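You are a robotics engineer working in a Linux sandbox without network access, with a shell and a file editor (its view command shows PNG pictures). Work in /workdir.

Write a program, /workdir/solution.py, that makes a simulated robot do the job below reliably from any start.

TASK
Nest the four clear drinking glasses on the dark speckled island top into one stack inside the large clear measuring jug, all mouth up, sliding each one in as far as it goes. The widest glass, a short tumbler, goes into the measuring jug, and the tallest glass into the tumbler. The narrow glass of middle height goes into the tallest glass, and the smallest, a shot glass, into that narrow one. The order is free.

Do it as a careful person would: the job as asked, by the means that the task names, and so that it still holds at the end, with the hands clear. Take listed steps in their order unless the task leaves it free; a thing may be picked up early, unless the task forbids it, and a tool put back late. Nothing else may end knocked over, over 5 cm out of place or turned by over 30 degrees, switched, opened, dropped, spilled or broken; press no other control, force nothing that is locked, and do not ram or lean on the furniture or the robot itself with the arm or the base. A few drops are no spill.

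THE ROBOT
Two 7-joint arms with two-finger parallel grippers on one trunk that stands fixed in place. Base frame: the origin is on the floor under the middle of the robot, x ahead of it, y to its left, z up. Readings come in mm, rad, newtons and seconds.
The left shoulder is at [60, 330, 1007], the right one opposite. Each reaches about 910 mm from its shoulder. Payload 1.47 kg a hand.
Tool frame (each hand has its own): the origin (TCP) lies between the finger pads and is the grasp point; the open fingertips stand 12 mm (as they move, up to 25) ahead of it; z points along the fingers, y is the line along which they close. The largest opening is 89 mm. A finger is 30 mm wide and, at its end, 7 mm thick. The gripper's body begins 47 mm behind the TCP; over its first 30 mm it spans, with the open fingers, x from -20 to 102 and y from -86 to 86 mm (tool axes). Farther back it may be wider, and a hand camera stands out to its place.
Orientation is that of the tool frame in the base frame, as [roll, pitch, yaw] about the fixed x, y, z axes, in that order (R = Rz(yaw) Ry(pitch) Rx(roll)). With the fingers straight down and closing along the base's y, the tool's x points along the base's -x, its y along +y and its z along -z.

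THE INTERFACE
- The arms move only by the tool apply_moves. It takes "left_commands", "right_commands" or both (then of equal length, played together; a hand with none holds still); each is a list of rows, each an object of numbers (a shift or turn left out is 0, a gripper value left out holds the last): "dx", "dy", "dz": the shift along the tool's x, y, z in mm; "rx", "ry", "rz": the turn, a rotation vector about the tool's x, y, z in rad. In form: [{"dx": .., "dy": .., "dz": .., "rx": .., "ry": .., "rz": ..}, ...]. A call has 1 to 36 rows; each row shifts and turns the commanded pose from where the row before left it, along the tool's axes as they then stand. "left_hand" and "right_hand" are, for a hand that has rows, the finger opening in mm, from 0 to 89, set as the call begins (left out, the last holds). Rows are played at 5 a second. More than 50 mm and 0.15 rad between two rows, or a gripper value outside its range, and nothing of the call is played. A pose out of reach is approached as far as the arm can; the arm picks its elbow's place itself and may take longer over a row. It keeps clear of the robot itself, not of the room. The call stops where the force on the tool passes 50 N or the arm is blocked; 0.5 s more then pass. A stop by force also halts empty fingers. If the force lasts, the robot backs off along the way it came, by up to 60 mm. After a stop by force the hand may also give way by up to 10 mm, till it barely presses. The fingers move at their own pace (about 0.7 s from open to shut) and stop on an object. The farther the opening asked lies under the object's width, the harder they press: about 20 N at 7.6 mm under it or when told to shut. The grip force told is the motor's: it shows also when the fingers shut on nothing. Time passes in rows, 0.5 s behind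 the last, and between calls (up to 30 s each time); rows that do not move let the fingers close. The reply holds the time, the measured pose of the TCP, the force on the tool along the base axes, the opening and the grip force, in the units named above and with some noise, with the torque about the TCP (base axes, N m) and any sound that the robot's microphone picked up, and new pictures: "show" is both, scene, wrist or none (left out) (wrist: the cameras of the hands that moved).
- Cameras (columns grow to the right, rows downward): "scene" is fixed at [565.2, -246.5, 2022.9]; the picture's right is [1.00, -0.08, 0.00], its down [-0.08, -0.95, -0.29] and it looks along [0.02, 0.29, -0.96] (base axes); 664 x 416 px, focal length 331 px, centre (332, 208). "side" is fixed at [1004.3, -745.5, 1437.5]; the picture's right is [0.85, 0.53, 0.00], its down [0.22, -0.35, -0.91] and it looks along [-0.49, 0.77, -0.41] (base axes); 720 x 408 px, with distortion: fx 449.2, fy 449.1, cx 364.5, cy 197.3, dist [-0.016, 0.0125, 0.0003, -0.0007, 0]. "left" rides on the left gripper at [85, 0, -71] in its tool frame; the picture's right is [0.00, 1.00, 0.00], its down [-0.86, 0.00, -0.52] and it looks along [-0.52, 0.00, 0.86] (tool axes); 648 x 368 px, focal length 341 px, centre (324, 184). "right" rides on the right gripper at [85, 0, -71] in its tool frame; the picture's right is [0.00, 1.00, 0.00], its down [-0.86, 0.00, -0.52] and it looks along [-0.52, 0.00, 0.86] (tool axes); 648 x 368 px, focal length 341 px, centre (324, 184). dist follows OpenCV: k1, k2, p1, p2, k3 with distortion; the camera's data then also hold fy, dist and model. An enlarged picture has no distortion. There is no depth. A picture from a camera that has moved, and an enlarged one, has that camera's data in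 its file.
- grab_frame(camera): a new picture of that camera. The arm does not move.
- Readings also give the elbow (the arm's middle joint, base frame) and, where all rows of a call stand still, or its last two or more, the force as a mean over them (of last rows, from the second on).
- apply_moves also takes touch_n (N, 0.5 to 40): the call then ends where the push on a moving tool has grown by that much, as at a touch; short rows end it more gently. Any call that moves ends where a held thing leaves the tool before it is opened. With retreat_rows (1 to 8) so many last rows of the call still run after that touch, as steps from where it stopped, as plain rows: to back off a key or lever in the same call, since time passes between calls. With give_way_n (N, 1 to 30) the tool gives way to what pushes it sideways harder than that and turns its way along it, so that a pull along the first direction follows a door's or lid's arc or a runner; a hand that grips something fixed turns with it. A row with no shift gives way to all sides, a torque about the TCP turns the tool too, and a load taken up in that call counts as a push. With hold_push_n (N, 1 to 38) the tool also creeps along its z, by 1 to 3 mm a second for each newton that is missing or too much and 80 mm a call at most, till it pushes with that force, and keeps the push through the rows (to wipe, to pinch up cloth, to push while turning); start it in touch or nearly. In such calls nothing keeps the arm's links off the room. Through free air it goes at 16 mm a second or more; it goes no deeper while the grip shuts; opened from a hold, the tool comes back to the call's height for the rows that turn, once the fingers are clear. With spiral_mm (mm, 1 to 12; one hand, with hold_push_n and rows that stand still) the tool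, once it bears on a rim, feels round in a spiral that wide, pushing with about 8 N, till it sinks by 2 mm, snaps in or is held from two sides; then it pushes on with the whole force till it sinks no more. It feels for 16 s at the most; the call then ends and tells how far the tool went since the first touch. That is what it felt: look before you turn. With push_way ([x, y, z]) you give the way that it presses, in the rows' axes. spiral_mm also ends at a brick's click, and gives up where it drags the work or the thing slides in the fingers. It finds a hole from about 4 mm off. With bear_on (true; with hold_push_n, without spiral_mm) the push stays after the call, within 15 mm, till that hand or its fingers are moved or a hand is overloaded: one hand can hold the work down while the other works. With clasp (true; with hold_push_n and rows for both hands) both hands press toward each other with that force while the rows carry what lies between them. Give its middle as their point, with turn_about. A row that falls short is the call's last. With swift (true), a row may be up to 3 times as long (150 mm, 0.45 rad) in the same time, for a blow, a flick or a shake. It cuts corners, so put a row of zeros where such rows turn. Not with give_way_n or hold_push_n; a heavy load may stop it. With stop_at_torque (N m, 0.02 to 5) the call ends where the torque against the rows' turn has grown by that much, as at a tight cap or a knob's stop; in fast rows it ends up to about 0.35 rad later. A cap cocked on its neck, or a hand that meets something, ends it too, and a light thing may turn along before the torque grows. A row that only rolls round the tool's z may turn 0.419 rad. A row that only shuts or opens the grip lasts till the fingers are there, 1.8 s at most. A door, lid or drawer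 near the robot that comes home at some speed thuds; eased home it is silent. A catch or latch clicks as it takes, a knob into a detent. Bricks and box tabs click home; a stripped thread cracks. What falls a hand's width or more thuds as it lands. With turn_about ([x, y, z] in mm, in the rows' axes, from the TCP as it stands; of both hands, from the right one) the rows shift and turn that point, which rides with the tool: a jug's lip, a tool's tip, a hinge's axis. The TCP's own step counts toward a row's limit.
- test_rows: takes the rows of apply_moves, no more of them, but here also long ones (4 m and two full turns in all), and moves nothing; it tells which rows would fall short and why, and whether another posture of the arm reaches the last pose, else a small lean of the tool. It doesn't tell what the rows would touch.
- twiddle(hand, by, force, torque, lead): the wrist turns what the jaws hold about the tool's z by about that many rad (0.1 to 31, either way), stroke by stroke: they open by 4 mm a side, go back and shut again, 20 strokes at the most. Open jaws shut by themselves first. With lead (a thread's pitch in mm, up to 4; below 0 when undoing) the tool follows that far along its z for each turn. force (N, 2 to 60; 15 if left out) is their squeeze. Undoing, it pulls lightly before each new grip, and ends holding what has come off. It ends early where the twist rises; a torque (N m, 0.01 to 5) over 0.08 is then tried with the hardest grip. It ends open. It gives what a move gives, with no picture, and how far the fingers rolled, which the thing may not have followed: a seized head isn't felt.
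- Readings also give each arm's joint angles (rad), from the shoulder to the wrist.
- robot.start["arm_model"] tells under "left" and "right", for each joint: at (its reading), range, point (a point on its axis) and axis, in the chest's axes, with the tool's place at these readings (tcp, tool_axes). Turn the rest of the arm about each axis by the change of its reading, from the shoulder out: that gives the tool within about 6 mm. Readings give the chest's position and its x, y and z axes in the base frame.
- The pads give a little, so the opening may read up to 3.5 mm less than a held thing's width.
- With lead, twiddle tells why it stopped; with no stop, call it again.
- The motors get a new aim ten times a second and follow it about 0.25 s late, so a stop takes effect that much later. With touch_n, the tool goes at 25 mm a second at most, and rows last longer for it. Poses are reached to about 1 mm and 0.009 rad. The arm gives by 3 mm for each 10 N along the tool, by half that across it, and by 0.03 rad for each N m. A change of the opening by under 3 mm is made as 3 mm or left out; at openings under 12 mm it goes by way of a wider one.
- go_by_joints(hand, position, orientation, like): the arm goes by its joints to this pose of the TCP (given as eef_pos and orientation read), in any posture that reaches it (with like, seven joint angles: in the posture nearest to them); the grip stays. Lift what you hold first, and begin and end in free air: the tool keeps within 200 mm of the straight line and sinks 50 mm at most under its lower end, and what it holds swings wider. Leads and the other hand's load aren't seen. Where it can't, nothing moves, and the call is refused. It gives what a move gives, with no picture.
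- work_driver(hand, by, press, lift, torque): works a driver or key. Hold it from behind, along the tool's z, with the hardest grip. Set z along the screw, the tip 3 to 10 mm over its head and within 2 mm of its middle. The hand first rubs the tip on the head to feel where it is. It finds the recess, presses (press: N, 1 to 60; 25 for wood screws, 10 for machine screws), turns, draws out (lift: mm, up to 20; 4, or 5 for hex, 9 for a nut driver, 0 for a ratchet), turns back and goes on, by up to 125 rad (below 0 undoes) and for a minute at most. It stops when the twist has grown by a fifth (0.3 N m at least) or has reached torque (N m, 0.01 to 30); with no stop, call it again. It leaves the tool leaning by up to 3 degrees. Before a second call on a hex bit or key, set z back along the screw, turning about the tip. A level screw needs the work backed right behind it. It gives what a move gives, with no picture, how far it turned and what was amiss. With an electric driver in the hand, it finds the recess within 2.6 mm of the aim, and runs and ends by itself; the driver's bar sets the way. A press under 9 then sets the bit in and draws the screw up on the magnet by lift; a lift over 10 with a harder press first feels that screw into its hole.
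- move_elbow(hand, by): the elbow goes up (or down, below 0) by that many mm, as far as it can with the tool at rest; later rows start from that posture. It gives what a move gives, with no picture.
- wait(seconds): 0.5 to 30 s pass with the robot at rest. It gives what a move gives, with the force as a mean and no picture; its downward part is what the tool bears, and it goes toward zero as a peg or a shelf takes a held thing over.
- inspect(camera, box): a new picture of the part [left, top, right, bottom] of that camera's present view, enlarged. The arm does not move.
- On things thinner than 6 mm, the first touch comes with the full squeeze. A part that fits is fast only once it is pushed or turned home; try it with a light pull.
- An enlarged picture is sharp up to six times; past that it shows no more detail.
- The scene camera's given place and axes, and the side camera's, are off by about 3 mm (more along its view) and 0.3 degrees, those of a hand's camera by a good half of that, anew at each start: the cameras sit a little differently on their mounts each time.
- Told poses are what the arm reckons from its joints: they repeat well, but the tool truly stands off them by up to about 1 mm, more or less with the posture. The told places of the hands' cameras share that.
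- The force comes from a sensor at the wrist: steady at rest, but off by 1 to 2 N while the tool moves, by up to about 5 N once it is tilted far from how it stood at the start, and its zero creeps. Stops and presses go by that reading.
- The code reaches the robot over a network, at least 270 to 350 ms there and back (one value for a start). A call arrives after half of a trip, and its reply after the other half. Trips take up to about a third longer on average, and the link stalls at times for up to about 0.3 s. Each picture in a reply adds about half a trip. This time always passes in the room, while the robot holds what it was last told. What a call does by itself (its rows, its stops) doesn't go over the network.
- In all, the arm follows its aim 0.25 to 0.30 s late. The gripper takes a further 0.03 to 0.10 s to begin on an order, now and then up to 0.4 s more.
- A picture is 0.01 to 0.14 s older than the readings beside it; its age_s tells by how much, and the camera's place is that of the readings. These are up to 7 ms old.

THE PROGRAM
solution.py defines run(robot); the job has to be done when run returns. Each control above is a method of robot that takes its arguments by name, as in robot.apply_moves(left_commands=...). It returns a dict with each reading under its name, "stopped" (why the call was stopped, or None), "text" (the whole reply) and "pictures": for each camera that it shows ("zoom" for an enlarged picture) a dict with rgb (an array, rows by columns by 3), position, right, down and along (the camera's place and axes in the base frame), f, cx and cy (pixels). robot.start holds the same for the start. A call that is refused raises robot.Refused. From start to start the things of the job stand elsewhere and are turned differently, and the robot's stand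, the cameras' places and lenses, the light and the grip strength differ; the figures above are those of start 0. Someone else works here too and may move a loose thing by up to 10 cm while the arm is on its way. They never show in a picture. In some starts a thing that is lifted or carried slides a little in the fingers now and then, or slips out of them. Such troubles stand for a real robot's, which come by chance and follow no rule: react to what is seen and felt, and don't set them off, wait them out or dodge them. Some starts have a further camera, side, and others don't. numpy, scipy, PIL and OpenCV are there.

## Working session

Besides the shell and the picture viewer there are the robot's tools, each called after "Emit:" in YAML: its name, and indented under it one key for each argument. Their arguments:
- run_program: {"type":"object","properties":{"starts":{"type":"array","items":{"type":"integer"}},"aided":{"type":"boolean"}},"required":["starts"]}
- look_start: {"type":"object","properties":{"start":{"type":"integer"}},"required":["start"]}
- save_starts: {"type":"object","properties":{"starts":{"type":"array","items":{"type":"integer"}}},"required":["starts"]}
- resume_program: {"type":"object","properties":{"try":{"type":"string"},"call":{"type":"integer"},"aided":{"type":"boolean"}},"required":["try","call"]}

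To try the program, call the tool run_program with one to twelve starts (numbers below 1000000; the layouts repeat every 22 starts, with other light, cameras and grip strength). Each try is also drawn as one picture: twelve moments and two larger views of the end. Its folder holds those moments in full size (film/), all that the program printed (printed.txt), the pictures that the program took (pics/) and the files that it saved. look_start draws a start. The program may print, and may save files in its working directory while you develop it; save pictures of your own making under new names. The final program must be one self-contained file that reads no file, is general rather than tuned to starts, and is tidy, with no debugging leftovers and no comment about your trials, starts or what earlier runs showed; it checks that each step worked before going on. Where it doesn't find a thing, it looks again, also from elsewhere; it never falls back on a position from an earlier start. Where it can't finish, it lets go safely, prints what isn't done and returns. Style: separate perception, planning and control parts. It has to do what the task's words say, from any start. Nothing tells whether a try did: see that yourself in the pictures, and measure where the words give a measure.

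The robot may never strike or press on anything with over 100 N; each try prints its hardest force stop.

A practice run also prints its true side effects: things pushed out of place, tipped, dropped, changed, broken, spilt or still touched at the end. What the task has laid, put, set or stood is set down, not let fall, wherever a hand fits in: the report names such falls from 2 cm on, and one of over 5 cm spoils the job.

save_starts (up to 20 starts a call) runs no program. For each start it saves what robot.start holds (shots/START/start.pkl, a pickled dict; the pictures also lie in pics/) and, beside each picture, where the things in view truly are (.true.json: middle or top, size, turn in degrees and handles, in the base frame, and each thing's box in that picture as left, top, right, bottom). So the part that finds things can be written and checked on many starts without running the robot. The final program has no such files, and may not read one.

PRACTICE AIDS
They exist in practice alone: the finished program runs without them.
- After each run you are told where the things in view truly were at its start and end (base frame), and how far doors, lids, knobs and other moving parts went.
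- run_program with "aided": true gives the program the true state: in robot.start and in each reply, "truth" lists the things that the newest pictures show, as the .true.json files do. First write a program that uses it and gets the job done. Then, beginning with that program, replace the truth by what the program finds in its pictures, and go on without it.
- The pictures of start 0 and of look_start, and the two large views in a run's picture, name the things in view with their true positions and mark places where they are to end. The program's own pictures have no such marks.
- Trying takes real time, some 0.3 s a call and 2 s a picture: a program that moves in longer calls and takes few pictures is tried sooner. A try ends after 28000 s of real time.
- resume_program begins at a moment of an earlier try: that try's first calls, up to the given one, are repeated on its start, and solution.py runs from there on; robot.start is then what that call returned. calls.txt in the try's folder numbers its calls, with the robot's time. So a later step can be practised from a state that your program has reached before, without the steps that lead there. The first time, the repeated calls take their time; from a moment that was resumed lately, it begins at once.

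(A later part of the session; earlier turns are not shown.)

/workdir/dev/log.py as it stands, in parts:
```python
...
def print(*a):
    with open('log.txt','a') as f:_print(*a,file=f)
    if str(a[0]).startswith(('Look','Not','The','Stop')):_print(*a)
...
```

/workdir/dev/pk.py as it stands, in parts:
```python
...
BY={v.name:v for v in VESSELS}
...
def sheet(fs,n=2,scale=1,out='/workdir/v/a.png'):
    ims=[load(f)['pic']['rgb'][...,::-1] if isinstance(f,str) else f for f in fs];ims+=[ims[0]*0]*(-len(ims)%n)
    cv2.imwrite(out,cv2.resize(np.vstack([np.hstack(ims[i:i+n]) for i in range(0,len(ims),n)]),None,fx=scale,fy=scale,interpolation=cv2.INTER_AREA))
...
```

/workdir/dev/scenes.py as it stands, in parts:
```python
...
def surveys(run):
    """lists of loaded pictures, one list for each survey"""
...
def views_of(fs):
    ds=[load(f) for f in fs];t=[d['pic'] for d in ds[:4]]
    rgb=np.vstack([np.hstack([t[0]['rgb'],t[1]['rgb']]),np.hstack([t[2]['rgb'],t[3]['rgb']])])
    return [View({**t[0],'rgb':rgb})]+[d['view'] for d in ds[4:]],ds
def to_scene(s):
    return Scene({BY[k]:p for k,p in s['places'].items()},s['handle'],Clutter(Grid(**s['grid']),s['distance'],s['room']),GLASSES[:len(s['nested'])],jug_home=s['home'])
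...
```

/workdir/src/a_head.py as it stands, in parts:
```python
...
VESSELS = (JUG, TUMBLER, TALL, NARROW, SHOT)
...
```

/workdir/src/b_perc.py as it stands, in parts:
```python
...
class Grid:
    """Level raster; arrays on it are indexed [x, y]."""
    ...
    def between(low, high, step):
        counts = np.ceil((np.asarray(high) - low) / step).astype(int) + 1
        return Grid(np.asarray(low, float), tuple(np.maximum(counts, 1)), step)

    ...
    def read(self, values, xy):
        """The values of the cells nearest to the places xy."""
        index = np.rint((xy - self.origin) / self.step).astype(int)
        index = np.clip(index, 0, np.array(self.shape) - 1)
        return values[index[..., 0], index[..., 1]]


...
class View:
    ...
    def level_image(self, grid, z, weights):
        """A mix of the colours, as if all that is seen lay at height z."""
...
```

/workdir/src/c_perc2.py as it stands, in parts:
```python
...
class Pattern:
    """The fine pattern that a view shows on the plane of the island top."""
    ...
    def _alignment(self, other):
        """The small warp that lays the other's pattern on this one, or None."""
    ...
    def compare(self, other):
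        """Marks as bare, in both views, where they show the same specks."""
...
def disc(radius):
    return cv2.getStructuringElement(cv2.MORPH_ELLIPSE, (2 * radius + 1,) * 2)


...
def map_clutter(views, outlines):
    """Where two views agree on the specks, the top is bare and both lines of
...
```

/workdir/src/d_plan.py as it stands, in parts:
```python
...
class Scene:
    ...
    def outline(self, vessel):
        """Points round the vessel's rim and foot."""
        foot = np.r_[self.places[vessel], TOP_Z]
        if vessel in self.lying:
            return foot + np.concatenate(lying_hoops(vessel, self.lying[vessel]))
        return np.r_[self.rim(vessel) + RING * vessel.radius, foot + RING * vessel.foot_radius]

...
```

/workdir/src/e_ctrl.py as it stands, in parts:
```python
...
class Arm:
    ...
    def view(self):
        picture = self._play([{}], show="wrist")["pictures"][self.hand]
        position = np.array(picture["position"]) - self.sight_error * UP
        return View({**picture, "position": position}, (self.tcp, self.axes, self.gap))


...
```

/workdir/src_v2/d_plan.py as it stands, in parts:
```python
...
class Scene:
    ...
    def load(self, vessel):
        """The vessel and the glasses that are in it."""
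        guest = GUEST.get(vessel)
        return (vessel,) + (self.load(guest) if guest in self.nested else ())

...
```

```bash
cd /workdir && cat src/e_ctrl.py
```

```text
# ----------------------------------------------------------------------------
# Control
# ----------------------------------------------------------------------------

MAX_ROWS, MAX_TURN = 36, 0.12
FAST, LOADED, STEADY, GENTLE, CREEP = 45.0, 28.0, 14.0, 5.0, 2.0    # mm a row
TOUCH = 4.0                                                         # N
ELBOW_UP = [-0.35, -0.5, 0.0, 1.7, 0.0, 1.5, 0.0]


class Surprise(Exception):
    """A step has not gone as planned."""


class Stuck(Exception):
    """The job can't be finished."""


def rows_through(poses, step):
    """Rows of apply_moves that lead from the first pose through the others."""
    points = np.array([point for point, _ in poses])
    turns = Rotation.from_matrix([axes for _, axes in poses])
    spans = np.maximum(np.linalg.norm(np.diff(points, axis=0), axis=1) / step,
                       (turns[:-1].inv() * turns[1:]).magnitude() / MAX_TURN)
    marks = np.r_[0.0, np.cumsum(spans + 1e-6)]
    ticks = np.linspace(0.0, marks[-1], int(np.ceil(marks[-1])) + 1)
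    points = np.stack([np.interp(ticks, marks, values) for values in points.T], axis=1)
    turns = Slerp(marks, turns)(ticks)
    back = turns[:-1].inv()
    rows = np.c_[back.apply(np.diff(points, axis=0)), (back * turns[1:]).as_rotvec()]
    return [dict(zip(("dx", "dy", "dz", "rx", "ry", "rz"), row)) for row in rows.tolist()]


class Arm:
    """One arm with its fingers and its camera."""

    def __init__(self, robot, hand):
        self.robot, self.hand = robot, hand
        self.parked = False
        self.sight_error = 0.0      # how much too high its camera sees things
        self._note(robot.start)

    def _note(self, reply):
        self.tcp = np.array(reply[f"{self.hand}_eef_pos"], float)
        self.axes = Rotation.from_euler("xyz", reply[f"{self.hand}_orientation"]).as_matrix()
        self.gap = reply[f"{self.hand}_finger_gap"]
        self.pressing = reply[f"{self.hand}_grip_force"] > 8
        self.joints = reply[f"{self.hand}_joint angles"]
        return reply

    def _play(self, rows, **options):
        return self._note(
            self.robot.apply_moves(**{f"{self.hand}_commands": rows}, **options))

    def follow(self, poses, step, **options):
        """Moves through the poses. Gives why it was stopped, or None."""
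        self.parked = False
        rows = rows_through([(self.tcp, self.axes), *poses], step)
        for first in range(0, len(rows), MAX_ROWS):
            stopped = self._play(rows[first:first + MAX_ROWS], **options)["stopped"]
            if stopped:
                return stopped
        return None

    def go(self, poses, step):
        """Moves through free air."""
        stopped = self.follow(poses, step)
        if stopped or length(self.tcp - poses[-1][0]) > 8:
            raise Surprise(stopped or f"the {self.hand} hand fell short")

    def feel(self, poses, step=GENTLE):
        """Moves slowly. Gives whether a touch has ended the move."""
        return self.follow(poses, step, touch_n=TOUCH) is not None

    def swing(self, tcp, axes):
        """Goes to a high pose in an arc round the shoulder."""
        middle = SHOULDER[self.hand][:2]
        ends = [(length(p[:2] - middle), bearing(p[:2] - middle), p[2])
                for p in (self.tcp, tcp)]
        turns = Rotation.from_euler("z", [[-end[1]] for end in ends], degrees=True)
        between = Slerp([0, 1], turns * Rotation.from_matrix([self.axes, axes]))
        poses = []
        for share, (reach, azimuth, z) in zip(np.linspace(0, 1, 11), np.linspace(*ends, 11)):
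            turn = Rotation.from_euler("z", azimuth, degrees=True) * between(share)
            poses.append((np.r_[middle + reach * heading(azimuth), z], turn.as_matrix()))
        self.go(poses[1:], FAST)

    def set_gap(self, gap):
        """Works the fingers and waits till they are there or press on something.
        Gives whether they are there."""
        closing = gap < self.gap
        for _ in range(3):
            self._play([{}] * 2, **{f"{self.hand}_hand": float(np.clip(gap, 0, FULL_GAP))})
            if abs(self.gap - gap) < 1.0:
                return True
            if closing and self.pressing:
                break
        return False

    def raise_elbow(self):
        """Brings back an elbow that has swung aside, before a joint runs out."""
        if abs(self.joints[2]) > 0.6:
            with suppress(self.robot.Refused):
                self._note(self.robot.move_elbow(hand=self.hand, by=150.0))

    def park(self):
        if self.parked:
            return
        tcp, axes = rest_pose(self.hand)
        try:
            self._note(self.robot.go_by_joints(
                hand=self.hand, position=tcp.tolist(), like=ELBOW_UP,
                orientation=Rotation.from_matrix(axes).as_euler("xyz").tolist()))
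        except self.robot.Refused:
            self.swing(tcp, axes)
        self.parked = True

    def view(self):
        picture = self._play([{}], show="wrist")["pictures"][self.hand]
        position = np.array(picture["position"]) - self.sight_error * UP
        return View({**picture, "position": position}, (self.tcp, self.axes, self.gap))


class Job:
    """Looks, plans and moves, one glass at a time, till the stack stands."""

    MAX_MOVES, MAX_SURPRISES = 30, 8

    def __init__(self, robot):
        self.robot = robot
        self.arms = {hand: Arm(robot, hand) for hand in SHOULDER}
        self.scene = Scene(dict.fromkeys(VESSELS, np.zeros(2)), 0.0, None)

    def use(self, hand):
        """The arm, with the other one out of its way."""
        for arm in self.arms.values():
            if arm.hand != hand:
                arm.park()
        return self.arms[hand]

    # Looking

    def overview(self):
        """The scene camera's view, put together from four enlarged quarters."""
        rows, columns = self.robot.start["pictures"]["scene"]["rgb"].shape[:2]
        tiles = [[self.robot.inspect(camera="scene", box=[
            left, top, left + columns // 2, top + rows // 2])["pictures"]["zoom"]
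            for left in (0, columns // 2)] for top in (0, rows // 2)]
        rgb = np.vstack([np.hstack([tile["rgb"] for tile in row]) for row in tiles])
        return View({**tiles[0][0], "rgb": rgb})

    def look_at(self, places, looked):
        """Views of those places from above that are not yet among `looked`."""
        def sweep(xy):
            hand = nearer_hand(xy)
            return hand, bearing(xy - SHOULDER[hand][:2]) * -np.sign(SHOULDER[hand][1])

        for xy in sorted(places, key=sweep):
            if all(length(xy - other) > 100 for other in looked):
                looked.append(xy)
                arm = self.use(nearer_hand(xy))
                arm.swing(*vantage(arm.hand, xy))
                yield arm.view()

    def search(self):
        """Views of all the vessels from both sides, or else of the whole work area,
        and a Spotter that has seen them."""
        for arm in self.arms.values():
            arm.park()
        views, looked = [self.overview()], []
        spotter = Spotter(self.scene.visible_nests(), views)
        for wide in (False, False, True, False):
            places = [side for xy, _ in spotter.verdict().values() for side in flanks(xy)]
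            if wide and spotter.missing():
                places = search_places()
            for view in self.look_at(places, looked):
                views.append(view)
                spotter.add(view)
        return views, spotter

    def survey(self):
        """Finds the vessels and all else afresh. A glass that stands nowhere may lie
        on its side, or have gone into the stack."""
        views, spotter = self.search()
        scene = replace(self.scene, lying={})
        for glass in set(spotter.missing()) & set(scene.loose):
            found = find_lying(views, glass)
            scene = scene.laid(glass, *found) if found else scene
        if scene.stack and scene.loose and len(spotter.missing()) > len(scene.lying):
            fuller = scene.stacked(scene.places[TUMBLER])
            second = Spotter(fuller.visible_nests(), views)
            if set(second.missing()) == set(scene.lying):
                scene, spotter = fuller, second
        verdict = spotter.verdict()
        for vessel in spotter.nests.keys() - scene.lying.keys():
            if vessel in spotter.missing():
                raise Stuck(f"the {vessel.name} is nowhere to be seen")
            scene = scene.seen_at(vessel, verdict[vessel][0])
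        if not scene.stack and length(scene.places[TUMBLER] - scene.places[JUG]) < 50:
            scene = scene.stacked(scene.places[TUMBLER])
        clutter = map_clutter(views, [scene.outline(vessel) for vessel in VESSELS])
        if clutter is None:
            raise Stuck("the island top can't be made out")
        self.scene = replace(scene, handle=find_handle(views, scene.places[JUG]),
                             clutter=clutter)

    def locate(self, view, vessel):
        """Corrects the vessel's place from a near view. Gives how far off it was."""
        scene = self.scene
        xy = scene.places[vessel]
        for half in (16.0, 130.0):
            found = (find_jug(view, xy, half, not scene.stack) if vessel is JUG
                     else find_rim(view, scene.rim_heights(vessel), xy, half))
            if found is not None:
                self.scene = scene.seen_at(vessel, found)
                return length(found - xy)
        raise Surprise(f"the {vessel.name} is not where it should be")

    def measure_load(self, view, grip):
        """(shift, tilt) of the held glass from its planned place in the hand. The
        view is left blind to its rim, so that it shows only what is behind."""
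        glass, station = grip.vessel, self.station(grip)
        rim = None if glass is JUG else find_held_rim(view, glass, station[:3])
        if rim is None:
            return np.zeros(3), 0.0
        tilt = find_held_tilt(view, glass, rim, grip.azimuth(station))
        view.hide_rim(rim - UP, glass.ring_radius)
        return rim - station[:3], tilt

    # Moving

    def station(self, grip):
        arm = self.arms[grip.hand]
        return grip.station_of(arm.tcp, arm.axes)

    def holds(self, grip):
        arm = self.arms[grip.hand]
        return arm.pressing and abs(arm.gap - grip.width) < 4.5

    def check_hold(self, grip):
        if not self.holds(grip):
            raise Surprise(f"the {grip.vessel.name} is not in the hand")

    def rise(self, grip, height, step=CREEP):
        station = grip.shifted(self.station(grip), up=height)
        self.arms[grip.hand].follow([grip.pose(station)], step)

    def travel(self, grip, end, loaded):
        """Goes up, across and down to a station."""
        arm = self.arms[grip.hand]
        way = plan_way(self.scene, grip, self.station(grip), end, loaded)
        if way is None:
            raise Surprise(f"no way is free for the {grip.hand} hand")
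        legs = [(way, LOADED if loaded else FAST)]
        if way[0][2] > self.station(grip)[2] + 3:
            legs.insert(0, (way[:1], STEADY))
        for leg, step in legs:
            arm.raise_elbow()
            arm.go([grip.pose(station) for station in leg], step)
        if way[-1][2] > end[2] + 8 and arm.feel([grip.pose(end)]):
            raise Surprise(f"the {grip.hand} hand has met something")

    def withdraw(self, grip):
        """Takes the empty hand up and back into free air."""
        arm, station = self.arms[grip.hand], self.station(grip)
        free = approach_start(grip, station)
        way = high_way(grip, [station, free], max(free[2], station[2]))
        for leg in (way[:1], way[1:]):
            arm.follow([grip.pose(station) for station in leg], LOADED)
        arm.raise_elbow()

    def approach(self, grip, hover):
        arm = self.use(grip.hand)
        arm.set_gap(grip.open_gap)
        arm.swing(*grip.pose(approach_start(grip, hover)))
        self.travel(grip, hover, False)

    def grasp(self, grip, stations):
        """Feels through the stations, and closes the fingers at the last."""
        arm = self.arms[grip.hand]
        if arm.feel([grip.pose(station) for station in stations]):
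            raise Surprise(f"the fingers have met the {grip.vessel.name}")
        arm.set_gap(0.0)
        self.check_hold(grip)

    def take(self, move):
        """Grips and lifts the vessel. Gives False if it stands elsewhere now."""
        grip, (hover, grasp, _) = move.grip, move.pick
        self.approach(grip, hover)
        if self.locate(self.arms[grip.hand].view(), grip.vessel) > 10:
            return False
        if grip.vessel is JUG and self.scene.jug_home is None:
            self.scene = replace(self.scene, jug_home=self.scene.places[JUG])
        grasp = grip.station(self.scene.rim(grip.vessel), grip.azimuth(grasp))
        self.grasp(grip, [grip.shifted(grasp, up=grip.depth + 3), grasp])
        self.lift(grip, grasp)
        return True

    def pick_up(self, move):
        """Brings a lying glass to a bare spot and, if the grip allows, stands it up."""
        grip, (hover, grasp, lifted) = move.grip, move.pick
        arm, righting = self.arms[grip.hand], grip.righting()
        self.approach(grip, hover)
        self.grasp(grip, [grasp])
        arm.go([grip.pose(lifted)], GENTLE)
        self.travel(grip, move.put[0], True)
        if righting:
            try:
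                arm.go([step.pose(move.put[0]) for step in righting], GENTLE)
            finally:
                grip.set_lean(bearing((-arm.axes[2, 2], arm.axes[2, 0])))
        self.check_hold(grip)
        self.lower(grip)
        arm.set_gap(grip.open_gap)
        self.withdraw(grip)

    def lift(self, grip, grasp):
        """Lifts the gripped vessel off the top and sees that it stays as gripped.
        While it still stands, its known height shows the camera's error."""
        arm = self.arms[grip.hand]
        gap, (shift, _) = arm.gap, self.measure_load(arm.view(), grip)
        arm.sight_error = float(np.clip(arm.sight_error + shift[2], -8.0, 8.0))
        arm.go([grip.pose(grip.shifted(grasp, -3.0, grip.lift))], GENTLE)
        shift, tilt = self.measure_load(arm.view(), grip)
        self.check_hold(grip)
        if shift[2] < -5 or abs(tilt) > 4 or gap - arm.gap > 1.2:
            raise Surprise(f"the {grip.vessel.name} has slid in the fingers")

    def let_go(self, grip, by=10.0):
        """Opens the fingers no more than it takes. If their links press on the
        jug's mouth they would lift it, so then they give way, and the hand rises."""
        arm = self.arms[grip.hand]
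        gap = arm.gap + by
        for _ in range(4):
            if arm.set_gap(gap):
                return
            arm.set_gap(arm.gap - 3.5)
            self.rise(grip, 4.0)

    def stand(self, grip, spot):
        """Sets the held vessel down on the top."""
        _, put = plan_put(self.scene, grip, spot, self.station(grip))
        if put is None:
            raise Surprise(f"the {grip.vessel.name} can't be set down there")
        if length(self.station(grip)[:2] - spot) > 8:
            self.travel(grip, put[0], True)
        self.check_hold(grip)
        self.lower(grip)
        if self.station(grip)[2] > put[-1][2] + grip.depth:
            raise Surprise(f"the {grip.vessel.name} has met something")
        self.let_go(grip)
        self.scene = self.scene.seen_at(grip.vessel, self.station(grip)[:2])

    def lower(self, grip):
        """Lowers the held vessel straight down till it rests on something."""
        arm, station = self.arms[grip.hand], self.station(grip)
        for above, step in ((LIFT, GENTLE), (-8.0, CREEP)):
            drop = station[2] - TOP_Z - grip.vessel.height - above
            if drop > 3 and arm.feel([grip.pose(grip.shifted(station, up=-drop))], step):
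                break

    def aim(self, grip):
        """Brings the held glass upright over its host. Gives the rest of its way."""
        arm, glass, host = self.arms[grip.hand], grip.vessel, HOST[grip.vessel]
        for _ in range(4):
            _, put = plan_put(self.scene, grip, None, None)
            if put is None:
                break
            self.travel(grip, put[0], True)
            view = arm.view()
            self.check_hold(grip)
            shift, tilt = self.measure_load(view, grip)
            try:
                moved = self.locate(view, host)
            except Surprise:
                self.travel(grip, plan_clear_look(self.scene, grip, put), True)
                view = arm.view()
                shift, tilt = self.measure_load(view, grip)
                moved = self.locate(view, host)
            if abs(tilt) > 3.5:
                grip.set_lean(grip.lean - tilt)
            elif moved < 10:
                put = allow_for(grip, put_stations(self.scene, grip, None, put[-1][3]),
                                shift, tilt)
                arm.go([grip.pose(put[0]), grip.pose(put[1])], STEADY)
                return put[2:]
        raise Surprise(f"the {grip.hand} hand can't bring the {glass.name} to its place")

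    def nest(self, grip):
        """Slides the held glass into its host."""
        arm, glass = self.arms[grip.hand], grip.vessel
        for _ in range(3):
            *way, end = self.aim(grip)
            near = grip.shifted(end, up=grip.depth + 16)
            beyond = np.r_[end[:2], TOP_Z + glass.seat + glass.height - 12, end[3]]
            touched = (arm.feel([grip.pose(station) for station in (*way, near)])
                       or arm.feel([grip.pose(beyond)], CREEP))
            if touched and self.station(grip)[2] - end[2] < 40 or not self.holds(grip):
                break
        else:
            raise Surprise(f"the {glass.name} does not go in")
        if glass is TUMBLER:
            self.rise(grip, 3.0)
        if self.holds(grip):
            self.let_go(grip, 4.0 if glass is TUMBLER else 10.0)
        self.scene = self.scene.stacked(self.station(grip)[:2])
        if glass in (NARROW, SHOT):
            self.seat(grip)

    def seat(self, grip):
        """Feels whether the released glass still stands proud, wedged across its
        host's facets; then it is eased up, turned, and let slide in again."""
        arm, glass = self.arms[grip.hand], grip.vessel
        rims = self.scene.rim_heights(glass)
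        level = max(rims[glass] + 6, *(z + 1.5 for g, z in rims.items()
                                       if g.radius > glass.radius))
        for _ in range(4):
            arm.set_gap(grip.width + 10)
            station = self.station(grip)
            station[2] = level + grip.depth
            arm.feel([grip.pose(station)])
            turn = plan_twist(self.scene, grip, grip.shifted(station, up=9.0))
            if turn is None or arm.set_gap(grip.width - 5):
                break
            arm.set_gap(0.0)
            self.rise(grip, 9.0)
            arm.follow([grip.pose(np.r_[turn[:3], skew])
                        for skew in np.linspace(station[3], turn[3], 7)], CREEP)
            arm.feel([grip.pose(grip.shifted(turn, up=-14.0))], CREEP)
        arm.set_gap(grip.width + 10)

    def check_placed(self, grip):
        """Draws back and looks whether the vessel is as it has been put."""
        arm, vessel = self.arms[grip.hand], grip.vessel
        for station in plan_retreat(self.scene, grip, self.station(grip)):
            arm.follow([grip.pose(station)], STEADY)
        view = arm.view()
        self.locate(view, vessel)
        if self.scene.stack == (vessel,):
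            jug = find_jug(view, self.scene.places[vessel], JUG_PLAY, empty=False)
            if jug is None:
                raise Surprise("the jug is not seen round the tumbler")

    def carry_out(self, move):
        grip = move.grip
        if grip.vessel in self.scene.lying:
            self.pick_up(move)
            self.survey()
            return
        if self.take(move):
            if move.spot is None:
                self.nest(grip)
            else:
                self.stand(grip, move.spot)
            self.check_placed(grip)
        self.withdraw(grip)

    def recover(self, grip):
        """Gets the hand empty and into free air, whatever it was at."""
        vessel = grip.vessel
        scene = self.scene = replace(
            self.scene, failed=(*self.scene.failed, grip),
            stack=tuple(glass for glass in self.scene.stack if glass is not vessel))
        spots = [scene.places[vessel], *scene.free_spots(vessel, [grip.hand], 4)]
        for spot in sorted(spots, key=lambda xy: length(xy - self.station(grip)[:2])):
            if vessel is not JUG and self.holds(grip):
                with suppress(Surprise):
                    self.stand(grip, spot)
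        if self.holds(grip):
            self.lower(grip)
        if self.arms[grip.hand].pressing:
            self.let_go(grip)
        self.withdraw(grip)

    def undone(self):
        """What is left to do, in words."""
        left = [f"the {glass.name} is not in the {HOST[glass].name}"
                for glass in self.scene.loose]
        if self.scene.jug_home is not None:
            left.append(f"the {JUG.name} is not back in its place")
        return left

    def work(self):
        self.survey()
        self.scene = replace(self.scene, jug_home=nearer_jug_home(self.scene))
        for _ in range(self.MAX_MOVES):
            if not self.undone():
                return
            move = plan_next(self.scene)
            if move is None:
                raise Stuck("no safe move is left")
            try:
                self.carry_out(move)
            except Surprise as surprise:
                print(f"Looking again: {surprise}.")
                self.recover(move.grip)
                if len(self.scene.failed) == self.MAX_SURPRISES:
                    raise Stuck("too much has gone amiss") from surprise
                self.survey()

    def run(self):
        try:
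            self.work()
        except (Stuck, Surprise) as reason:
            print(f"Stopping: {reason}.")
        for arm in self.arms.values():
            with suppress(Surprise):
                arm.park()
        for item in self.undone():
            print(f"Not done: {item}.")


def run(robot):
    Job(robot).run()
```

```bash
cd /workdir && cat dev/log.py dev/pk.py dev/scenes.py dev/m2.py dev/m1.py dev/p1.py dev/ed.py lg.sh; ls runs
```

```text
# ---------------- development overlay ----------------
import pickle, sys, time, traceback
np.set_printoptions(precision=1,suppress=True,linewidth=200)
_print=print
def print(*a):
    with open('log.txt','a') as f:_print(*a,file=f)
    if str(a[0]).startswith(('Look','Not','The','Stop')):_print(*a)
NM={JUG:'measuring jug',TUMBLER:'tumbler',TALL:'tall glass',NARROW:'cider glass',SHOT:'tot glass'}
class Proxy:
    def __init__(s,r):
        s.r=r;s.start=r.start;s.Refused=r.Refused;s.truth={};s.n=0;s.last=r.start;s.upd(r.start);s.grip=None;s.old={}
    def upd(s,rep):
        s.fresh=set()
        for k in rep.get('truth') or []:
            s.truth[k['name']+('' if 'centre' in k else ' top')]=k
            if 'centre' in k:s.fresh.add(k['name'])
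    def place(s,v):
        if v is JUG:return np.array(s.truth['measuring jug top']['top'][:2])
        return np.array(s.truth[NM[v]]['centre'][:2])
    def __getattr__(s,name):
        def call(**k):
            rep=getattr(s.r,name)(**k);s.n+=1;s.upd(rep)
            if 'clock' in rep:s.last=rep
            who=[f.name for f in traceback.extract_stack()[:-1] if f.name not in('_play','follow','<genexpr>','<listcomp>','carry_out','work','run')][-2:]
            h=k.get('hand') or k.get('camera') or ('left' if 'left_commands' in k else 'right')
            line='%3d t%5.1f %s %s'%(s.n,s.last['clock'],'/'.join(who),h[0])
            if h in SHOULDER and h+'_eef_pos' in rep:
                line+=' %s gap %.1f/%.0f F%s q%s'%(np.array(rep[h+'_eef_pos']),rep[h+'_finger_gap'],rep[h+'_grip_force'],np.array(rep[h+'_force']),np.array(rep[h+'_joint angles']))
                g=s.grip
                if g and g.hand==h and NM[g.vessel] in s.fresh and rep[h+'_grip_force']>5:
                    t=s.truth[NM[g.vessel]];ax=Rotation.from_euler('xyz',rep[h+'_orientation']).as_matrix();st=g.station_of(np.array(rep[h+'_eef_pos']),ax)
                    line+=' HELD %s tilt %s'%(turned(np.r_[s.place(g.vessel),t['centre'][2]+g.vessel.height/2]-st[:3],-g.azimuth(st)),t['tilt'])
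            for v in VESSELS:
                if NM[v] in s.fresh and not(s.grip and 'clock' in rep and v in JOB.scene.nest(s.grip.vessel) and rep.get(s.grip.hand+'_grip_force',0)>5 and rep[s.grip.hand+'_finger_gap']>3):
                    t=s.truth[NM[v]];p=np.r_[t['centre'],t['tilt'],(t['yaw']-s.truth.get(NM[HOST.get(v,v)],t)['yaw']+18)%36-18 if v in(NARROW,SHOT) and length(s.place(v)-s.place(HOST[v]))<10 else 0]
                    if v in s.old and length(p-s.old[v])>2.5:line+=' [%s now %s]'%(v.name,p.astype(int))
                    if v not in s.old or length(p-s.old[v])>2.5:s.old[v]=p
            if rep.get('stopped'):line+=' STOP '+('touch' if 'as much as was asked' in rep['stopped'] else rep['stopped'])
            for l in rep['text'].split('\n'):
                if 'sound' in l or 'heard' in l:line+=' SOUND '+l
            print(line)
            if rep.get('pictures'):
                p=dict(list(rep['pictures'].values())[0]);p['rgb']=cv2.imencode('.png',p['rgb'])[1]
                sc=JOB.scene
                pickle.dump(dict(pic=p,hand=h,who=who,state={a:b for a,b in s.last.items() if a not in('pictures','text','truth')},truth=dict(s.truth),fresh=s.fresh,
                    grip=s.grip and (s.grip.hand,s.grip.vessel.name,s.grip.lean,s.grip.side),nested=sc and [v.name for v in sc.stack],places=sc and {v.name:q for v,q in sc.places.items()}),open('p%03d_%s.pkl'%(s.n,who[0] if who[1]=='view' else who[1]),'wb'))
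            return rep
        return call
def trim(v):
    t=PX.truth[NM[v]];return np.r_[t['centre'][:2],t['centre'][2]+v.height/2]
_loc=Job.locate
def locate(self,view,v):
    r=_loc(self,view,v)
    print('       locate',v.name,'moved %.1f'%r,'err %s'%(self.scene.places[v]-PX.place(v)) if PX.truth else self.scene.places[v]);return r
Job.locate=locate
_ml=Job.measure_load
def measure_load(*a):
    r=_ml(*a);print('       held',r[0],'tilt %.1f'%r[1]);return r
Job.measure_load=measure_load
_sv=Job.survey
_vd=Spotter.verdict
def verdict(s):
    global SP
    SP=s;return _vd(s)
Spotter.verdict=verdict
def survey(self):
    PX.grip=None;_sv(self)
    for v,(xy,sure) in SP.verdict().items():
        print('       survey',v.name,len(SP.nests[v]),xy,sure,[round(g[0],2) for g in SP._guesses(v)[:3]],'err %s'%(xy-PX.place(v)) if PX.truth else '')
    for v,w in self.scene.lying.items():print('       lying',v.name,self.scene.places[v],w,PX.truth and PX.truth[NM[v]])
    pickle.dump(dict(lying={v.name:w for v,w in self.scene.lying.items()},places={v.name:p for v,p in self.scene.places.items()},handle=self.scene.handle,nested=[v.name for v in self.scene.stack],home=self.scene.jug_home,grid=vars(self.scene.clutter.grid),distance=self.scene.clutter.distance,room=self.scene.clutter.room),open('s%03d.pkl'%PX.n,'wb'))
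Job.survey=survey
_co=Job.carry_out
def co(self,m):
    g=PX.grip=m.grip
    print('MOVE %s %s%s L%d s%d sk%d,%d c%d $%.0f'%(g.hand,g.vessel.name,'' if m.spot is None else str(m.spot.astype(int)),g.lean,g.side,m.pick[1][3],m.put[-1][3],self.scene.clearance(g.body(m.pick),self.scene.nest(g.vessel)),m.cost),'cpu %.0f'%time.process_time())
    _co(self,m)
co.__name__='carry_out'
Job.carry_out=co
def tip(job):
    job.survey();s=job.scene;rng=np.random.default_rng(int(abs(PX.start['pictures']['scene']['position'][0])*10))
    for _ in range(3000):
        g=GLASSES[rng.integers(4)];p=s.places[g];w=heading(rng.uniform(0,360));h=nearer_hand(p);grip=Grip(h,g,float(rng.uniform(10,45)))
        line=p+np.outer(np.linspace(50,g.height+40,6),w)
        if s.roof(line,(g,),75).max()>900 or s.clutter.grid.read(s.clutter.room,line).min()<8:continue
        a=np.r_[p-w*(g.radius+40),900+g.height,0];b=np.r_[p+w*(g.height*.45),900+g.height,0]
        if np.isfinite(station_cost(s,grip,np.array([a,b,grip.hover(a)]),(g,))):break
    print('The test tips',g.name,round(bearing(w)))
    job.approach(grip,grip.hover(a));arm=job.arms[h];arm.set_gap(0);arm.go([grip.pose(a)],STEADY);arm.go([grip.pose(b)],STEADY);job.withdraw(grip)
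def run(robot):
    global PX,JOB
    PX=Proxy(robot);JOB=Job(PX)
    if RESURVEY:tip(JOB)
    JOB.run()
import sys,time,pickle,glob,os
exec(''.join(open('/workdir/src/'+f).read() for f in('a_head.py','b_perc.py','c_perc2.py','d_plan.py')))
np.set_printoptions(precision=1,suppress=True,linewidth=200)
NM={JUG:'measuring jug',TUMBLER:'tumbler',TALL:'tall glass',NARROW:'cider glass',SHOT:'tot glass'}
BY={v.name:v for v in VESSELS}
def load(f):
    d=pickle.load(open(f,'rb'));p=d['pic'];p['rgb']=cv2.imdecode(p['rgb'],1);h=d['hand'];s=d['state'];tool=None
    if h in SHOULDER:tool=(np.array(s[h+'_eef_pos']),Rotation.from_euler('xyz',s[h+'_orientation']).as_matrix(),s[h+'_finger_gap'])
    d['tool']=tool;d['view']=View(p,tool);return d
def trim(d,v):
    t=d['truth']
    if v is JUG:return np.r_[t['measuring jug top']['top'][:2],1045]
    t=t[NM[v]];return np.r_[t['centre'][:2],t['centre'][2]+v.height/2]
def sheet(fs,n=2,scale=1,out='/workdir/v/a.png'):
    ims=[load(f)['pic']['rgb'][...,::-1] if isinstance(f,str) else f for f in fs];ims+=[ims[0]*0]*(-len(ims)%n)
    cv2.imwrite(out,cv2.resize(np.vstack([np.hstack(ims[i:i+n]) for i in range(0,len(ims),n)]),None,fx=scale,fy=scale,interpolation=cv2.INTER_AREA))
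if __name__=='__main__':sheet(sys.argv[1:])
exec(open('/workdir/dev/pk.py').read().split("if __name__")[0])
def surveys(run):
    """lists of loaded pictures, one list for each survey"""
    out=[];prev=None
    for f in sorted(glob.glob(run+'/p*.pkl')):
        kind=f[:-4].split('/')[-1][5:]
        if kind=='overview' and prev!='overview':out.append([])
        if kind in('overview','look_at'):out[-1].append(f)
        prev=kind
    return out
def views_of(fs):
    ds=[load(f) for f in fs];t=[d['pic'] for d in ds[:4]]
    rgb=np.vstack([np.hstack([t[0]['rgb'],t[1]['rgb']]),np.hstack([t[2]['rgb'],t[3]['rgb']])])
    return [View({**t[0],'rgb':rgb})]+[d['view'] for d in ds[4:]],ds
def to_scene(s):
    return Scene({BY[k]:p for k,p in s['places'].items()},s['handle'],Clutter(Grid(**s['grid']),s['distance'],s['room']),GLASSES[:len(s['nested'])],jug_home=s['home'])
def all_scenes():
    return {k:to_scene(s) for k,s in pickle.load(open('/workdir/dev/scenes.pkl','rb')).items()}
if len(sys.argv)>1 and sys.argv[1]=='make':
    out={}
    for run in sorted(glob.glob('runs/01[5-7]_*'),reverse=True):
        lay=int(run.split('start')[1])%22
        if lay in out:continue
        views,ds=views_of(surveys(run)[0]);d=ds[-1]
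        places={v:trim(d,v)[:2] for v in VESSELS}
        c=map_clutter(views,[Scene(places,0,None).outline(v) for v in VESSELS])
        out[lay]=dict(places={v.name:p for v,p in places.items()},handle=find_handle(views,places[JUG]),nested=[],home=None,grid=vars(c.grid),distance=c.distance,room=c.room)
    pickle.dump(dict(sorted(out.items())),open('dev/scenes.pkl','wb'));print(sorted(out))
exec(open('/workdir/dev/scenes.py').read())
ims=[]
for a in sys.argv[1:]:
    run,n,x,y=a.split(',');n=int(n);xy=np.array([float(x),float(y)])
    views,ds=views_of(surveys('runs/'+run)[n]);s=pickle.load(open(sorted(glob.glob('runs/'+run+'/s*.pkl'))[n],'rb'))
    sc=replace(to_scene(s),lying={BY[k]:w for k,w in s.get('lying',{}).items()})
    c=map_clutter(views,[sc.outline(v) for v in VESSELS])
    g=Grid.around(xy,240,1.0)
    v=min(views[1:],key=lambda v:np.isnan(v.level_image(g,900,GLASS_TINT)).mean())
    im=np.stack([v.level_image(g,900,np.eye(3,dtype='f')[k]) for k in(2,1,0)],-1);ov=np.stack([views[0].level_image(g,900,np.eye(3,dtype='f')[k]) for k in(2,1,0)],-1)
    im=np.clip(np.nan_to_num(np.where(np.isnan(ov),im,ov)),0,255).astype('u1')
    for m,col in((c.grid.read(c.room,g.places())>0,(0,255,0)),(c.grid.read(c.distance,g.places())==0,(0,0,255))):im[m&~ndimage.binary_erosion(m,border_value=1)]=col
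    cv2.circle(im,(240,240),4,(255,0,255),-1);ims.append(im[::-1,::-1])
sheet(ims,3)
from data import *
np.set_printoptions(precision=1,suppress=True,linewidth=200)
def samp(p,P,im=None):
    Q=P-p['position'];z=Q@p['along'];x=p['f']*(Q@p['right'])/z+p['cx']-.5;y=p['f']*(Q@p['down'])/z+p['cy']-.5
    return cv2.remap((p['rgb'] if im is None else im).astype('f4'),x.astype('f4'),y.astype('f4'),cv2.INTER_LINEAR)
th=np.linspace(0,2*np.pi,90,endpoint=False)
res={};jm={900:[],1045:[]}
for run in sorted(glob.glob('../runs/009_*')):
    for f in sorted(glob.glob(run+'/view_*.pkl')):
        d=pickle.load(open(f,'rb'));p=d['pic'];k=f[-7:-4]
        if k=='jug':
            t=d['truth']['measuring jug top'];a=np.radians(t['yaw'])
            if np.linalg.norm(p['position'][:2]-t['top'][:2])>170:continue
            U,V=np.meshgrid(np.arange(-120,120,.4),np.arange(-80,80,.4))
            for z in jm:
                P=np.stack([t['top'][0]+U*np.cos(a)-V*np.sin(a),t['top'][1]+U*np.sin(a)+V*np.cos(a),U*0+z],-1)
                jm[z].append(samp(p,P))
            continue
        t=[v for n,v in d['truth'].items() if n.startswith(k) and 'centre' in v][0]
        out=[]
        for z,mode in((t['foot_top_z'][1]-1,0),(908,1)):
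            c=np.array(t['centre'][:2]);R0=t['size'][0]/2*(0.95 if mode==0 else .72)
            r=np.arange(R0-7,R0+7,.2)
            P=np.stack([c[0]+np.outer(np.cos(th),r),c[1]+np.outer(np.sin(th),r),np.full((90,len(r)),z)],-1)
            I=samp(p,P);g=cv2.GaussianBlur(I[...,1]*2-I[...,0]*1.5,(0,0),3,sigmaY=.1)
            if mode:g=-np.gradient(g,axis=1)
            i=g.argmax(1);A=np.c_[np.cos(th),np.sin(th),th*0+1];w=np.ones(90,bool)
            for _ in range(4):
                s=np.linalg.lstsq(A[w],r[i][w],rcond=None)[0];e=abs(A@s-r[i]);w=e<max(.5,np.percentile(e,70))
            out+=list(s)+list(np.median(I[np.arange(90),i if mode==0 else 0],0))
        res.setdefault(k,[]).append(out)
for k,v in res.items(): print(k,np.round(np.median(v,0),2).tolist(),np.std(v,0))
print(np.array(res['tal']))
cv2.imwrite('../v/a.png',np.clip(np.hstack([np.mean(jm[z],0) for z in jm])*3-120,0,255)[...,::-1])
exec(open('/workdir/dev/scenes.py').read())
def sim(scene,poke=None,ways=None):
    out=[];scene=replace(scene,jug_home=nearer_jug_home(scene))
    for i in range(14):
        if not scene.loose and scene.jug_home is None:return True,out
        m=plan_next(scene)
        if m and poke and poke[0]==i:
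            scene=poke[1](scene,m.grip.vessel);out.append('POKE %s %s'%(m.grip.vessel.name[:4],scene.places[m.grip.vessel].astype(int)));m=plan_next(scene)
        if m is None:break
        g=m.grip;w=np.r_[[m.pick[2]],plan_way(scene,g,m.pick[2],m.put[0],True),[m.put[0]]]
        hi=w[:,2]-900-g.vessel.height>50;ds=steps(w[:,:3])
        if ways is not None:ways.append((g,w,hi))
        out.append('%s:%s%s L%d c%d lo%d hi%d'%(g.hand[0],g.vessel.name[:4],'' if m.spot is None else '*',g.lean,scene.clearance(g.body(m.pick),scene.nest(g.vessel)),ds[~hi].sum(),ds[hi].sum()))
        if g.vessel is JUG and scene.jug_home is None:scene=replace(scene,jug_home=scene.places[JUG])
        scene=scene.stacked(m.put[-1][:2]) if m.spot is None else scene.seen_at(g.vessel,m.spot)
        if m.spot is None and g.vessel in(NARROW,SHOT) and plan_twist(scene,g,np.r_[m.put[-1][:2],1091,m.put[-1][3]]) is None:out.append('NOTWIST')
    return False,out
if sys.argv[1]=='all':
  ims=[]
  for k,s in all_scenes().items():
    t=time.time();ws=[];ok,o=sim(s,None,ws);print(k,ok,'|'.join(o),'%.0fs'%(time.time()-t))
    g=s.clutter.grid
    im=np.zeros((*g.shape,3),np.uint8);im[s.clutter.room>0]=(70,70,70);im[s.clutter.distance==0]=(0,0,160)
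    im=cv2.resize(im,None,fx=2,fy=2,interpolation=cv2.INTER_NEAREST)
    px=lambda p:tuple(int(x) for x in ((np.array(p[:2])-g.origin)/3)[::-1])
    for v in VESSELS:cv2.circle(im,px(s.places[v]),int(v.radius/3),(255,255,255),1)
    cv2.line(im,px(s.places[JUG]),px(s.places[JUG]+100*heading(s.handle)),(255,255,255))
    for _,w,hi in ws:
        for a,b,h in zip(w,w[1:],hi[1:]):cv2.line(im,px(a),px(b),(0,255,255) if h else (0,220,0),1)
    im=im[::-1,::-1][90:-90,95:-95];o=np.zeros((220,330,3),np.uint8)
    im=im[:220,:330];o[:im.shape[0],:im.shape[1]]=im;cv2.putText(o,str(k),(3,15),0,.5,(255,255,255));ims.append(o)
  sheet(ims,5)
def sub(f,a,b):
    f=f if '/' in f else 'src/'+f
    s=open(f).read();assert s.count(a)==1,(f,a,s.count(a));open(f,'w').write(s.replace(a,b))
def cut(f,a,z,b):
    f=f if '/' in f else 'src/'+f
    s=open(f).read();i=s.index(a);j=s.index(z,i) if z else len(s);open(f,'w').write(s[:i]+b+s[j:])
#!/bin/bash
sed -e 's/ q\[[^]]*\]//' -e 's/  */ /g' -e 's/\[ /[/g' /workdir/runs/$1/log.txt
003_start3
004_start3
005_start3
006_start3
007_start13
008_start13
008_start35
008_start57
009_start0
009_start1
009_start11
009_start14
009_start2
009_start3
009_start4
009_start5
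009_start6
009_start7
009_start8
009_start9
010_start0
010_start3
010_start9
011_start0
011_start3
011_start9
012_start9
013_start9
014_start0
014_start1
014_start14
014_start2
014_start4
014_start5
014_start7
014_start8
015_start0
015_start10
015_start11
015_start12
015_start13
015_start14
015_start15
015_start3
015_start4
015_start6
015_start7
015_start8
016_start12
016_start16
016_start17
016_start18
016_start19
016_start20
016_start21
016_start4
016_start5
016_start7
016_start8
016_start9
017_start16
017_start17
017_start40
017_start41
017_start44
017_start45
017_start46
017_start48
017_start49
017_start51
017_start52
017_start53
018_start12
018_start16
018_start4
018_start41
018_start44
018_start45
018_start51
018_start53
018_start58
018_start64
018_start7
018_start8
019_start12
019_start14
019_start17
019_start18
019_start2
019_start4
019_start44
019_start45
```

```bash
cd /workdir && cat > dev/m3.py <<'EOF'
exec(open('/workdir/dev/scenes.py').read())
ims=[]
for a in sys.argv[1:]:
    run,n=a.split(',');n=int(n)
    views,ds=views_of(surveys('runs/'+run)[n]);s=pickle.load(open(sorted(glob.glob('runs/'+run+'/s*.pkl'))[n],'rb'))
    sc=replace(to_scene(s),lying={BY[k]:w for k,w in s.get('lying',{}).items()})
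    outlines=[sc.outline(v) for v in VESSELS]
    places = np.array([points[:, :2].mean(axis=0) for points in outlines])
    fine = Grid.between(places.min(axis=0) - 380, places.max(axis=0) + 380, Pattern.STEP)
    t=time.time()
    patterns = [Pattern(view, fine) for view in views]
    for one, other in itertools.combinations(patterns, 2):one.compare(other)
    print(run,len(views),time.time()-t,fine)
    cnt=np.sum([p.bare for p in patterns],0)
    ov=np.stack([views[0].level_image(fine,900,np.eye(3,dtype='f')[k]) for k in(2,1,0)],-1)
    im=np.clip(np.nan_to_num(ov),0,255).astype('u1')
    im2=cv2.applyColorMap(np.clip(cnt*25,0,255).astype('u1'),cv2.COLORMAP_JET);im2[cnt==0]=0
    c=map_clutter(views,outlines)
    for m,col in((c.grid.read(c.room,fine.places())>0,(0,255,0)),(c.grid.read(c.distance,fine.places())==0,(0,0,255))):im[m&~ndimage.binary_erosion(m,border_value=1)]=col
    for i in(im,im2):
        o=np.zeros((640,760,3),'u1');i=i[::-1,::-1][:640,:760];o[:i.shape[0],:i.shape[1]]=i;ims.append(o)
sheet(ims,2)
EOF
python dev/m3.py 019_start17,1 019_start2,1
```

```text
019_start17 23 6.753382444381714 Grid(origin=array([ 158.5, -595.3]), shape=(np.int64(518), np.int64(741)), step=2.0)
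019_start2 23 6.945013999938965 Grid(origin=array([ 199.5, -511.6]), shape=(np.int64(483), np.int64(713)), step=2.0)
```

View /workdir/v/a.png

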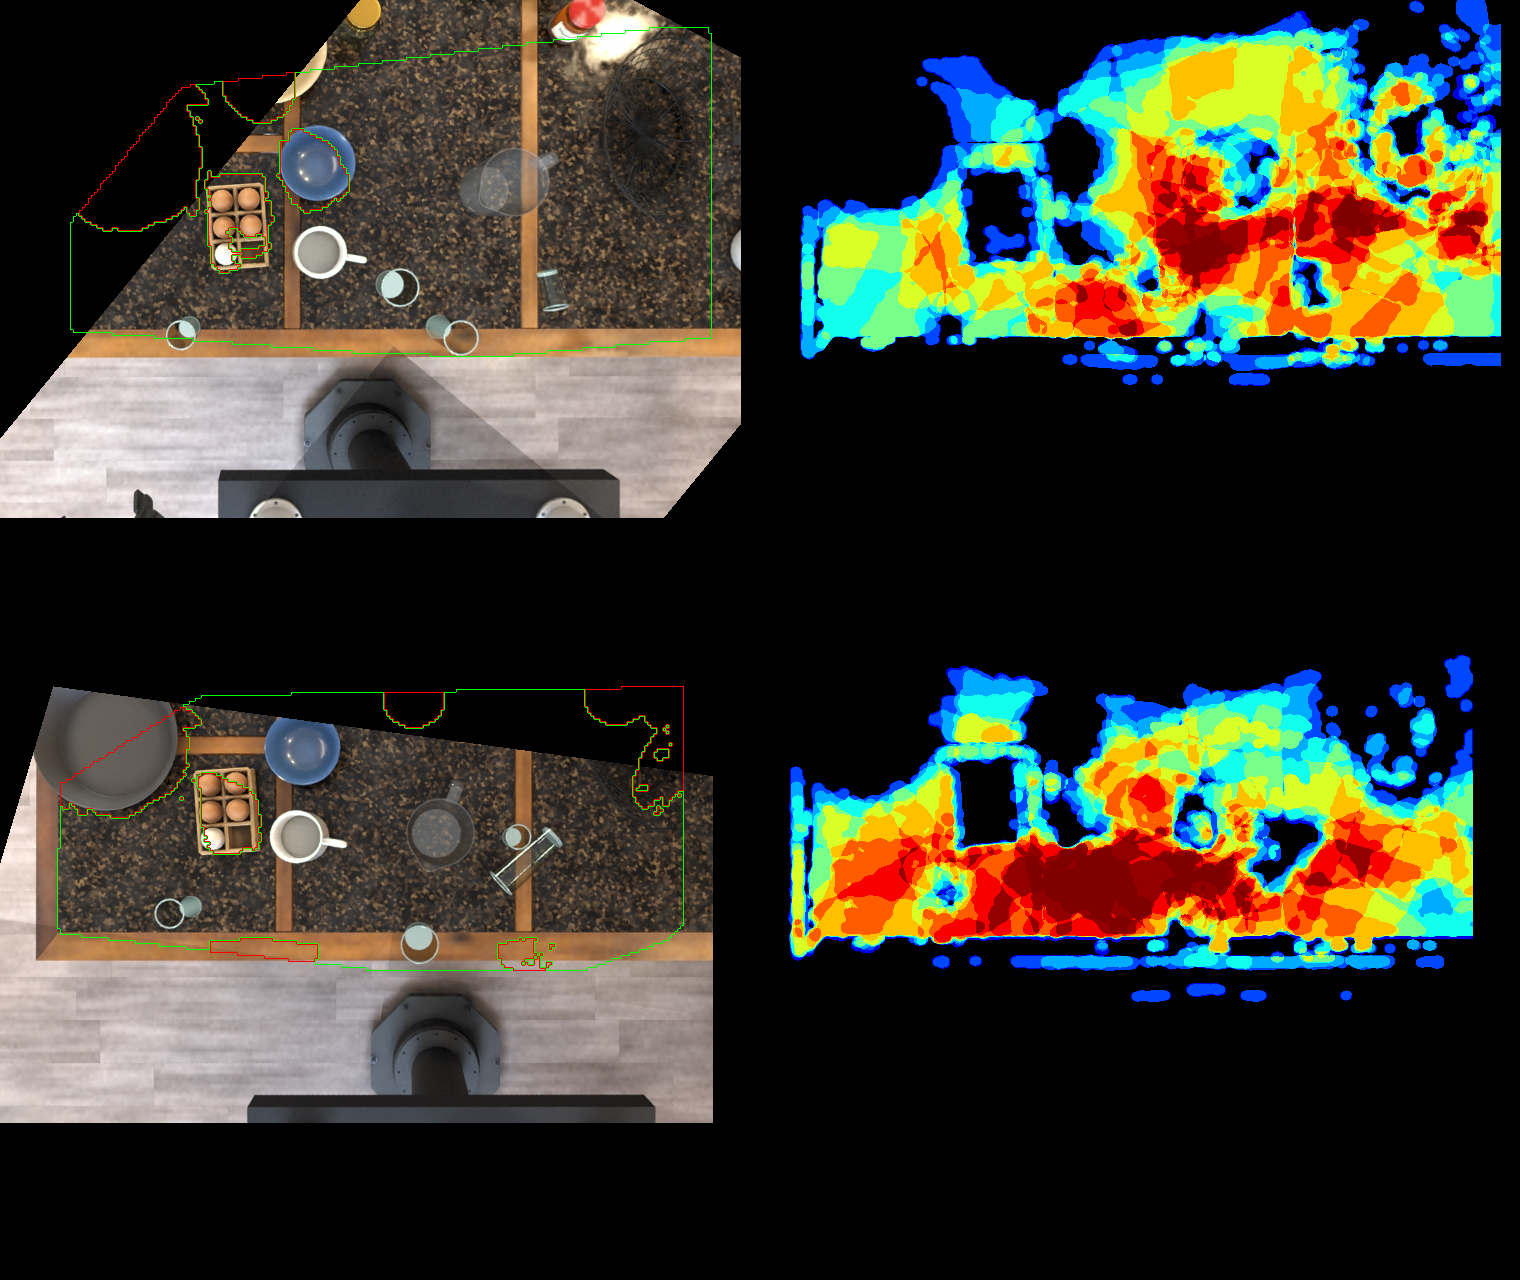

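```bash
cd /workdir && cp -r src src_v3 && cat > dev/m4.py <<'EOF'
exec(open('/workdir/dev/scenes.py').read())
ims=[]
def compare(self,other):
    warp = self._alignment(other)
    if warp is None:return
    size = self.detail.shape[::-1]
    mv=lambda im:cv2.warpAffine(im, warp, size,flags=cv2.INTER_LINEAR | cv2.WARP_INVERSE_MAP)
    moved = mv(other.detail)
    both, own, others = (cv2.GaussianBlur(image, (0, 0), 2.6) for image in (self.detail * moved, self.detail ** 2, moved ** 2))
    ncc=both/(np.sqrt(own*others)+0.03)
    ok=self.dark&other.dark
    same = (both > 0.82 * np.sqrt(own * others) + 0.03)&ok
    same = cv2.morphologyEx(same.astype(np.uint8), cv2.MORPH_OPEN, disc(5))
    for p in(self,other):
        p.agree+=same;p.tried+=ok;p.ncc+=ncc*ok;p.best=np.maximum(p.best,ncc*ok)
for a in sys.argv[1:]:
    run,n=a.split(',');n=int(n)
    views,ds=views_of(surveys('runs/'+run)[n]);s=pickle.load(open(sorted(glob.glob('runs/'+run+'/s*.pkl'))[n],'rb'))
    sc=replace(to_scene(s),lying={BY[k]:w for k,w in s.get('lying',{}).items()})
    outlines=[sc.outline(v) for v in VESSELS]
    places = np.array([points[:, :2].mean(axis=0) for points in outlines])
    fine = Grid.between(places.min(axis=0) - 380, places.max(axis=0) + 380, Pattern.STEP)
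    patterns = [Pattern(view, fine) for view in views]
    for p in patterns:
        p.agree,p.tried,p.ncc,p.best=np.zeros((4,*fine.shape),'f')
        b=cv2.GaussianBlur(p.view.level_image(fine,900,np.float32([0,0,1])),(0,0),2)
        p.dark=p.seen&(b<2*np.nanpercentile(b,25)+10) if p.seen.any() else p.seen
        p.rel=b/np.nanpercentile(b,25)
    for one, other in itertools.combinations(patterns, 2):compare(one,other)
    S=lambda k:np.sum([getattr(p,k) for p in patterns],0)
    ov=np.stack([views[0].level_image(fine,900,np.eye(3,dtype='f')[k]) for k in(2,1,0)],-1)
    im=np.clip(np.nan_to_num(ov),0,255).astype('u1')
    def cm(x):
        o=cv2.applyColorMap(np.clip(x*255,0,255).astype('u1'),cv2.COLORMAP_JET);o[S('tried')==0]=0;return o
    for i in(im,cm(S('agree')/np.maximum(S('tried'),1)),cm(S('ncc')/np.maximum(S('tried'),1))):
        o=np.zeros((420,760,3),'u1');i=i[::-1,::-1][:420,:760];o[:i.shape[0],:i.shape[1]]=i;ims.append(o)
sheet(ims,3,.75)
EOF
python dev/m4.py 019_start17,1 019_start17,0 019_start14,1 018_start44,0 2>&1 | grep -v Warn | head; ls shots 2>/dev/null | head -3; cat shots/0/pics/*scene*.true.json 2>/dev/null | head -c 1500
```

```text
  return _nanquantile_unchecked(
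0
1
10
{"time_s": 0.0, "things": [{"name": "tumbler", "centre": [513.0, 159.0, 950.0], "size": [70.0, 67.0, 100.0], "yaw": 97.0, "tilt": 0, "foot_top_z": [900.0, 1000.0], "box": [296, 174, 317, 202]}, {"name": "measuring jug", "top": [895.0, 61.0, 904.0], "size": [72.0, 72.0], "yaw": 33.0}, {"name": "tall glass", "centre": [626.0, -320.0, 970.0], "size": [62.0, 59.0, 140.0], "yaw": -148.0, "tilt": 0, "foot_top_z": [900.0, 1040.0], "box": [345, 325, 367, 349]}, {"name": "tumbler", "top": [513.0, 159.0, 908.0], "size": [40.0, 40.0], "yaw": 97.0}, {"name": "cider glass", "centre": [565.0, 404.0, 955.0], "size": [54.0, 51.0, 110.0], "yaw": 106.0, "tilt": 0, "foot_top_z": [900.0, 1010.0], "box": [309, 110, 325, 137]}, {"name": "tall glass", "top": [626.0, -320.0, 908.0], "size": [35.0, 35.0], "yaw": -148.0}, {"name": "tot glass", "centre": [911.0, -86.0, 938.0], "size": [48.0, 46.0, 75.0], "yaw": -109.0, "tilt": 0, "foot_top_z": [900.0, 975.0], "box": [424, 242, 444, 259]}, {"name": "cider glass", "top": [565.0, 404.0, 908.0], "size": [30.0, 30.0], "yaw": 106.0}]}
```

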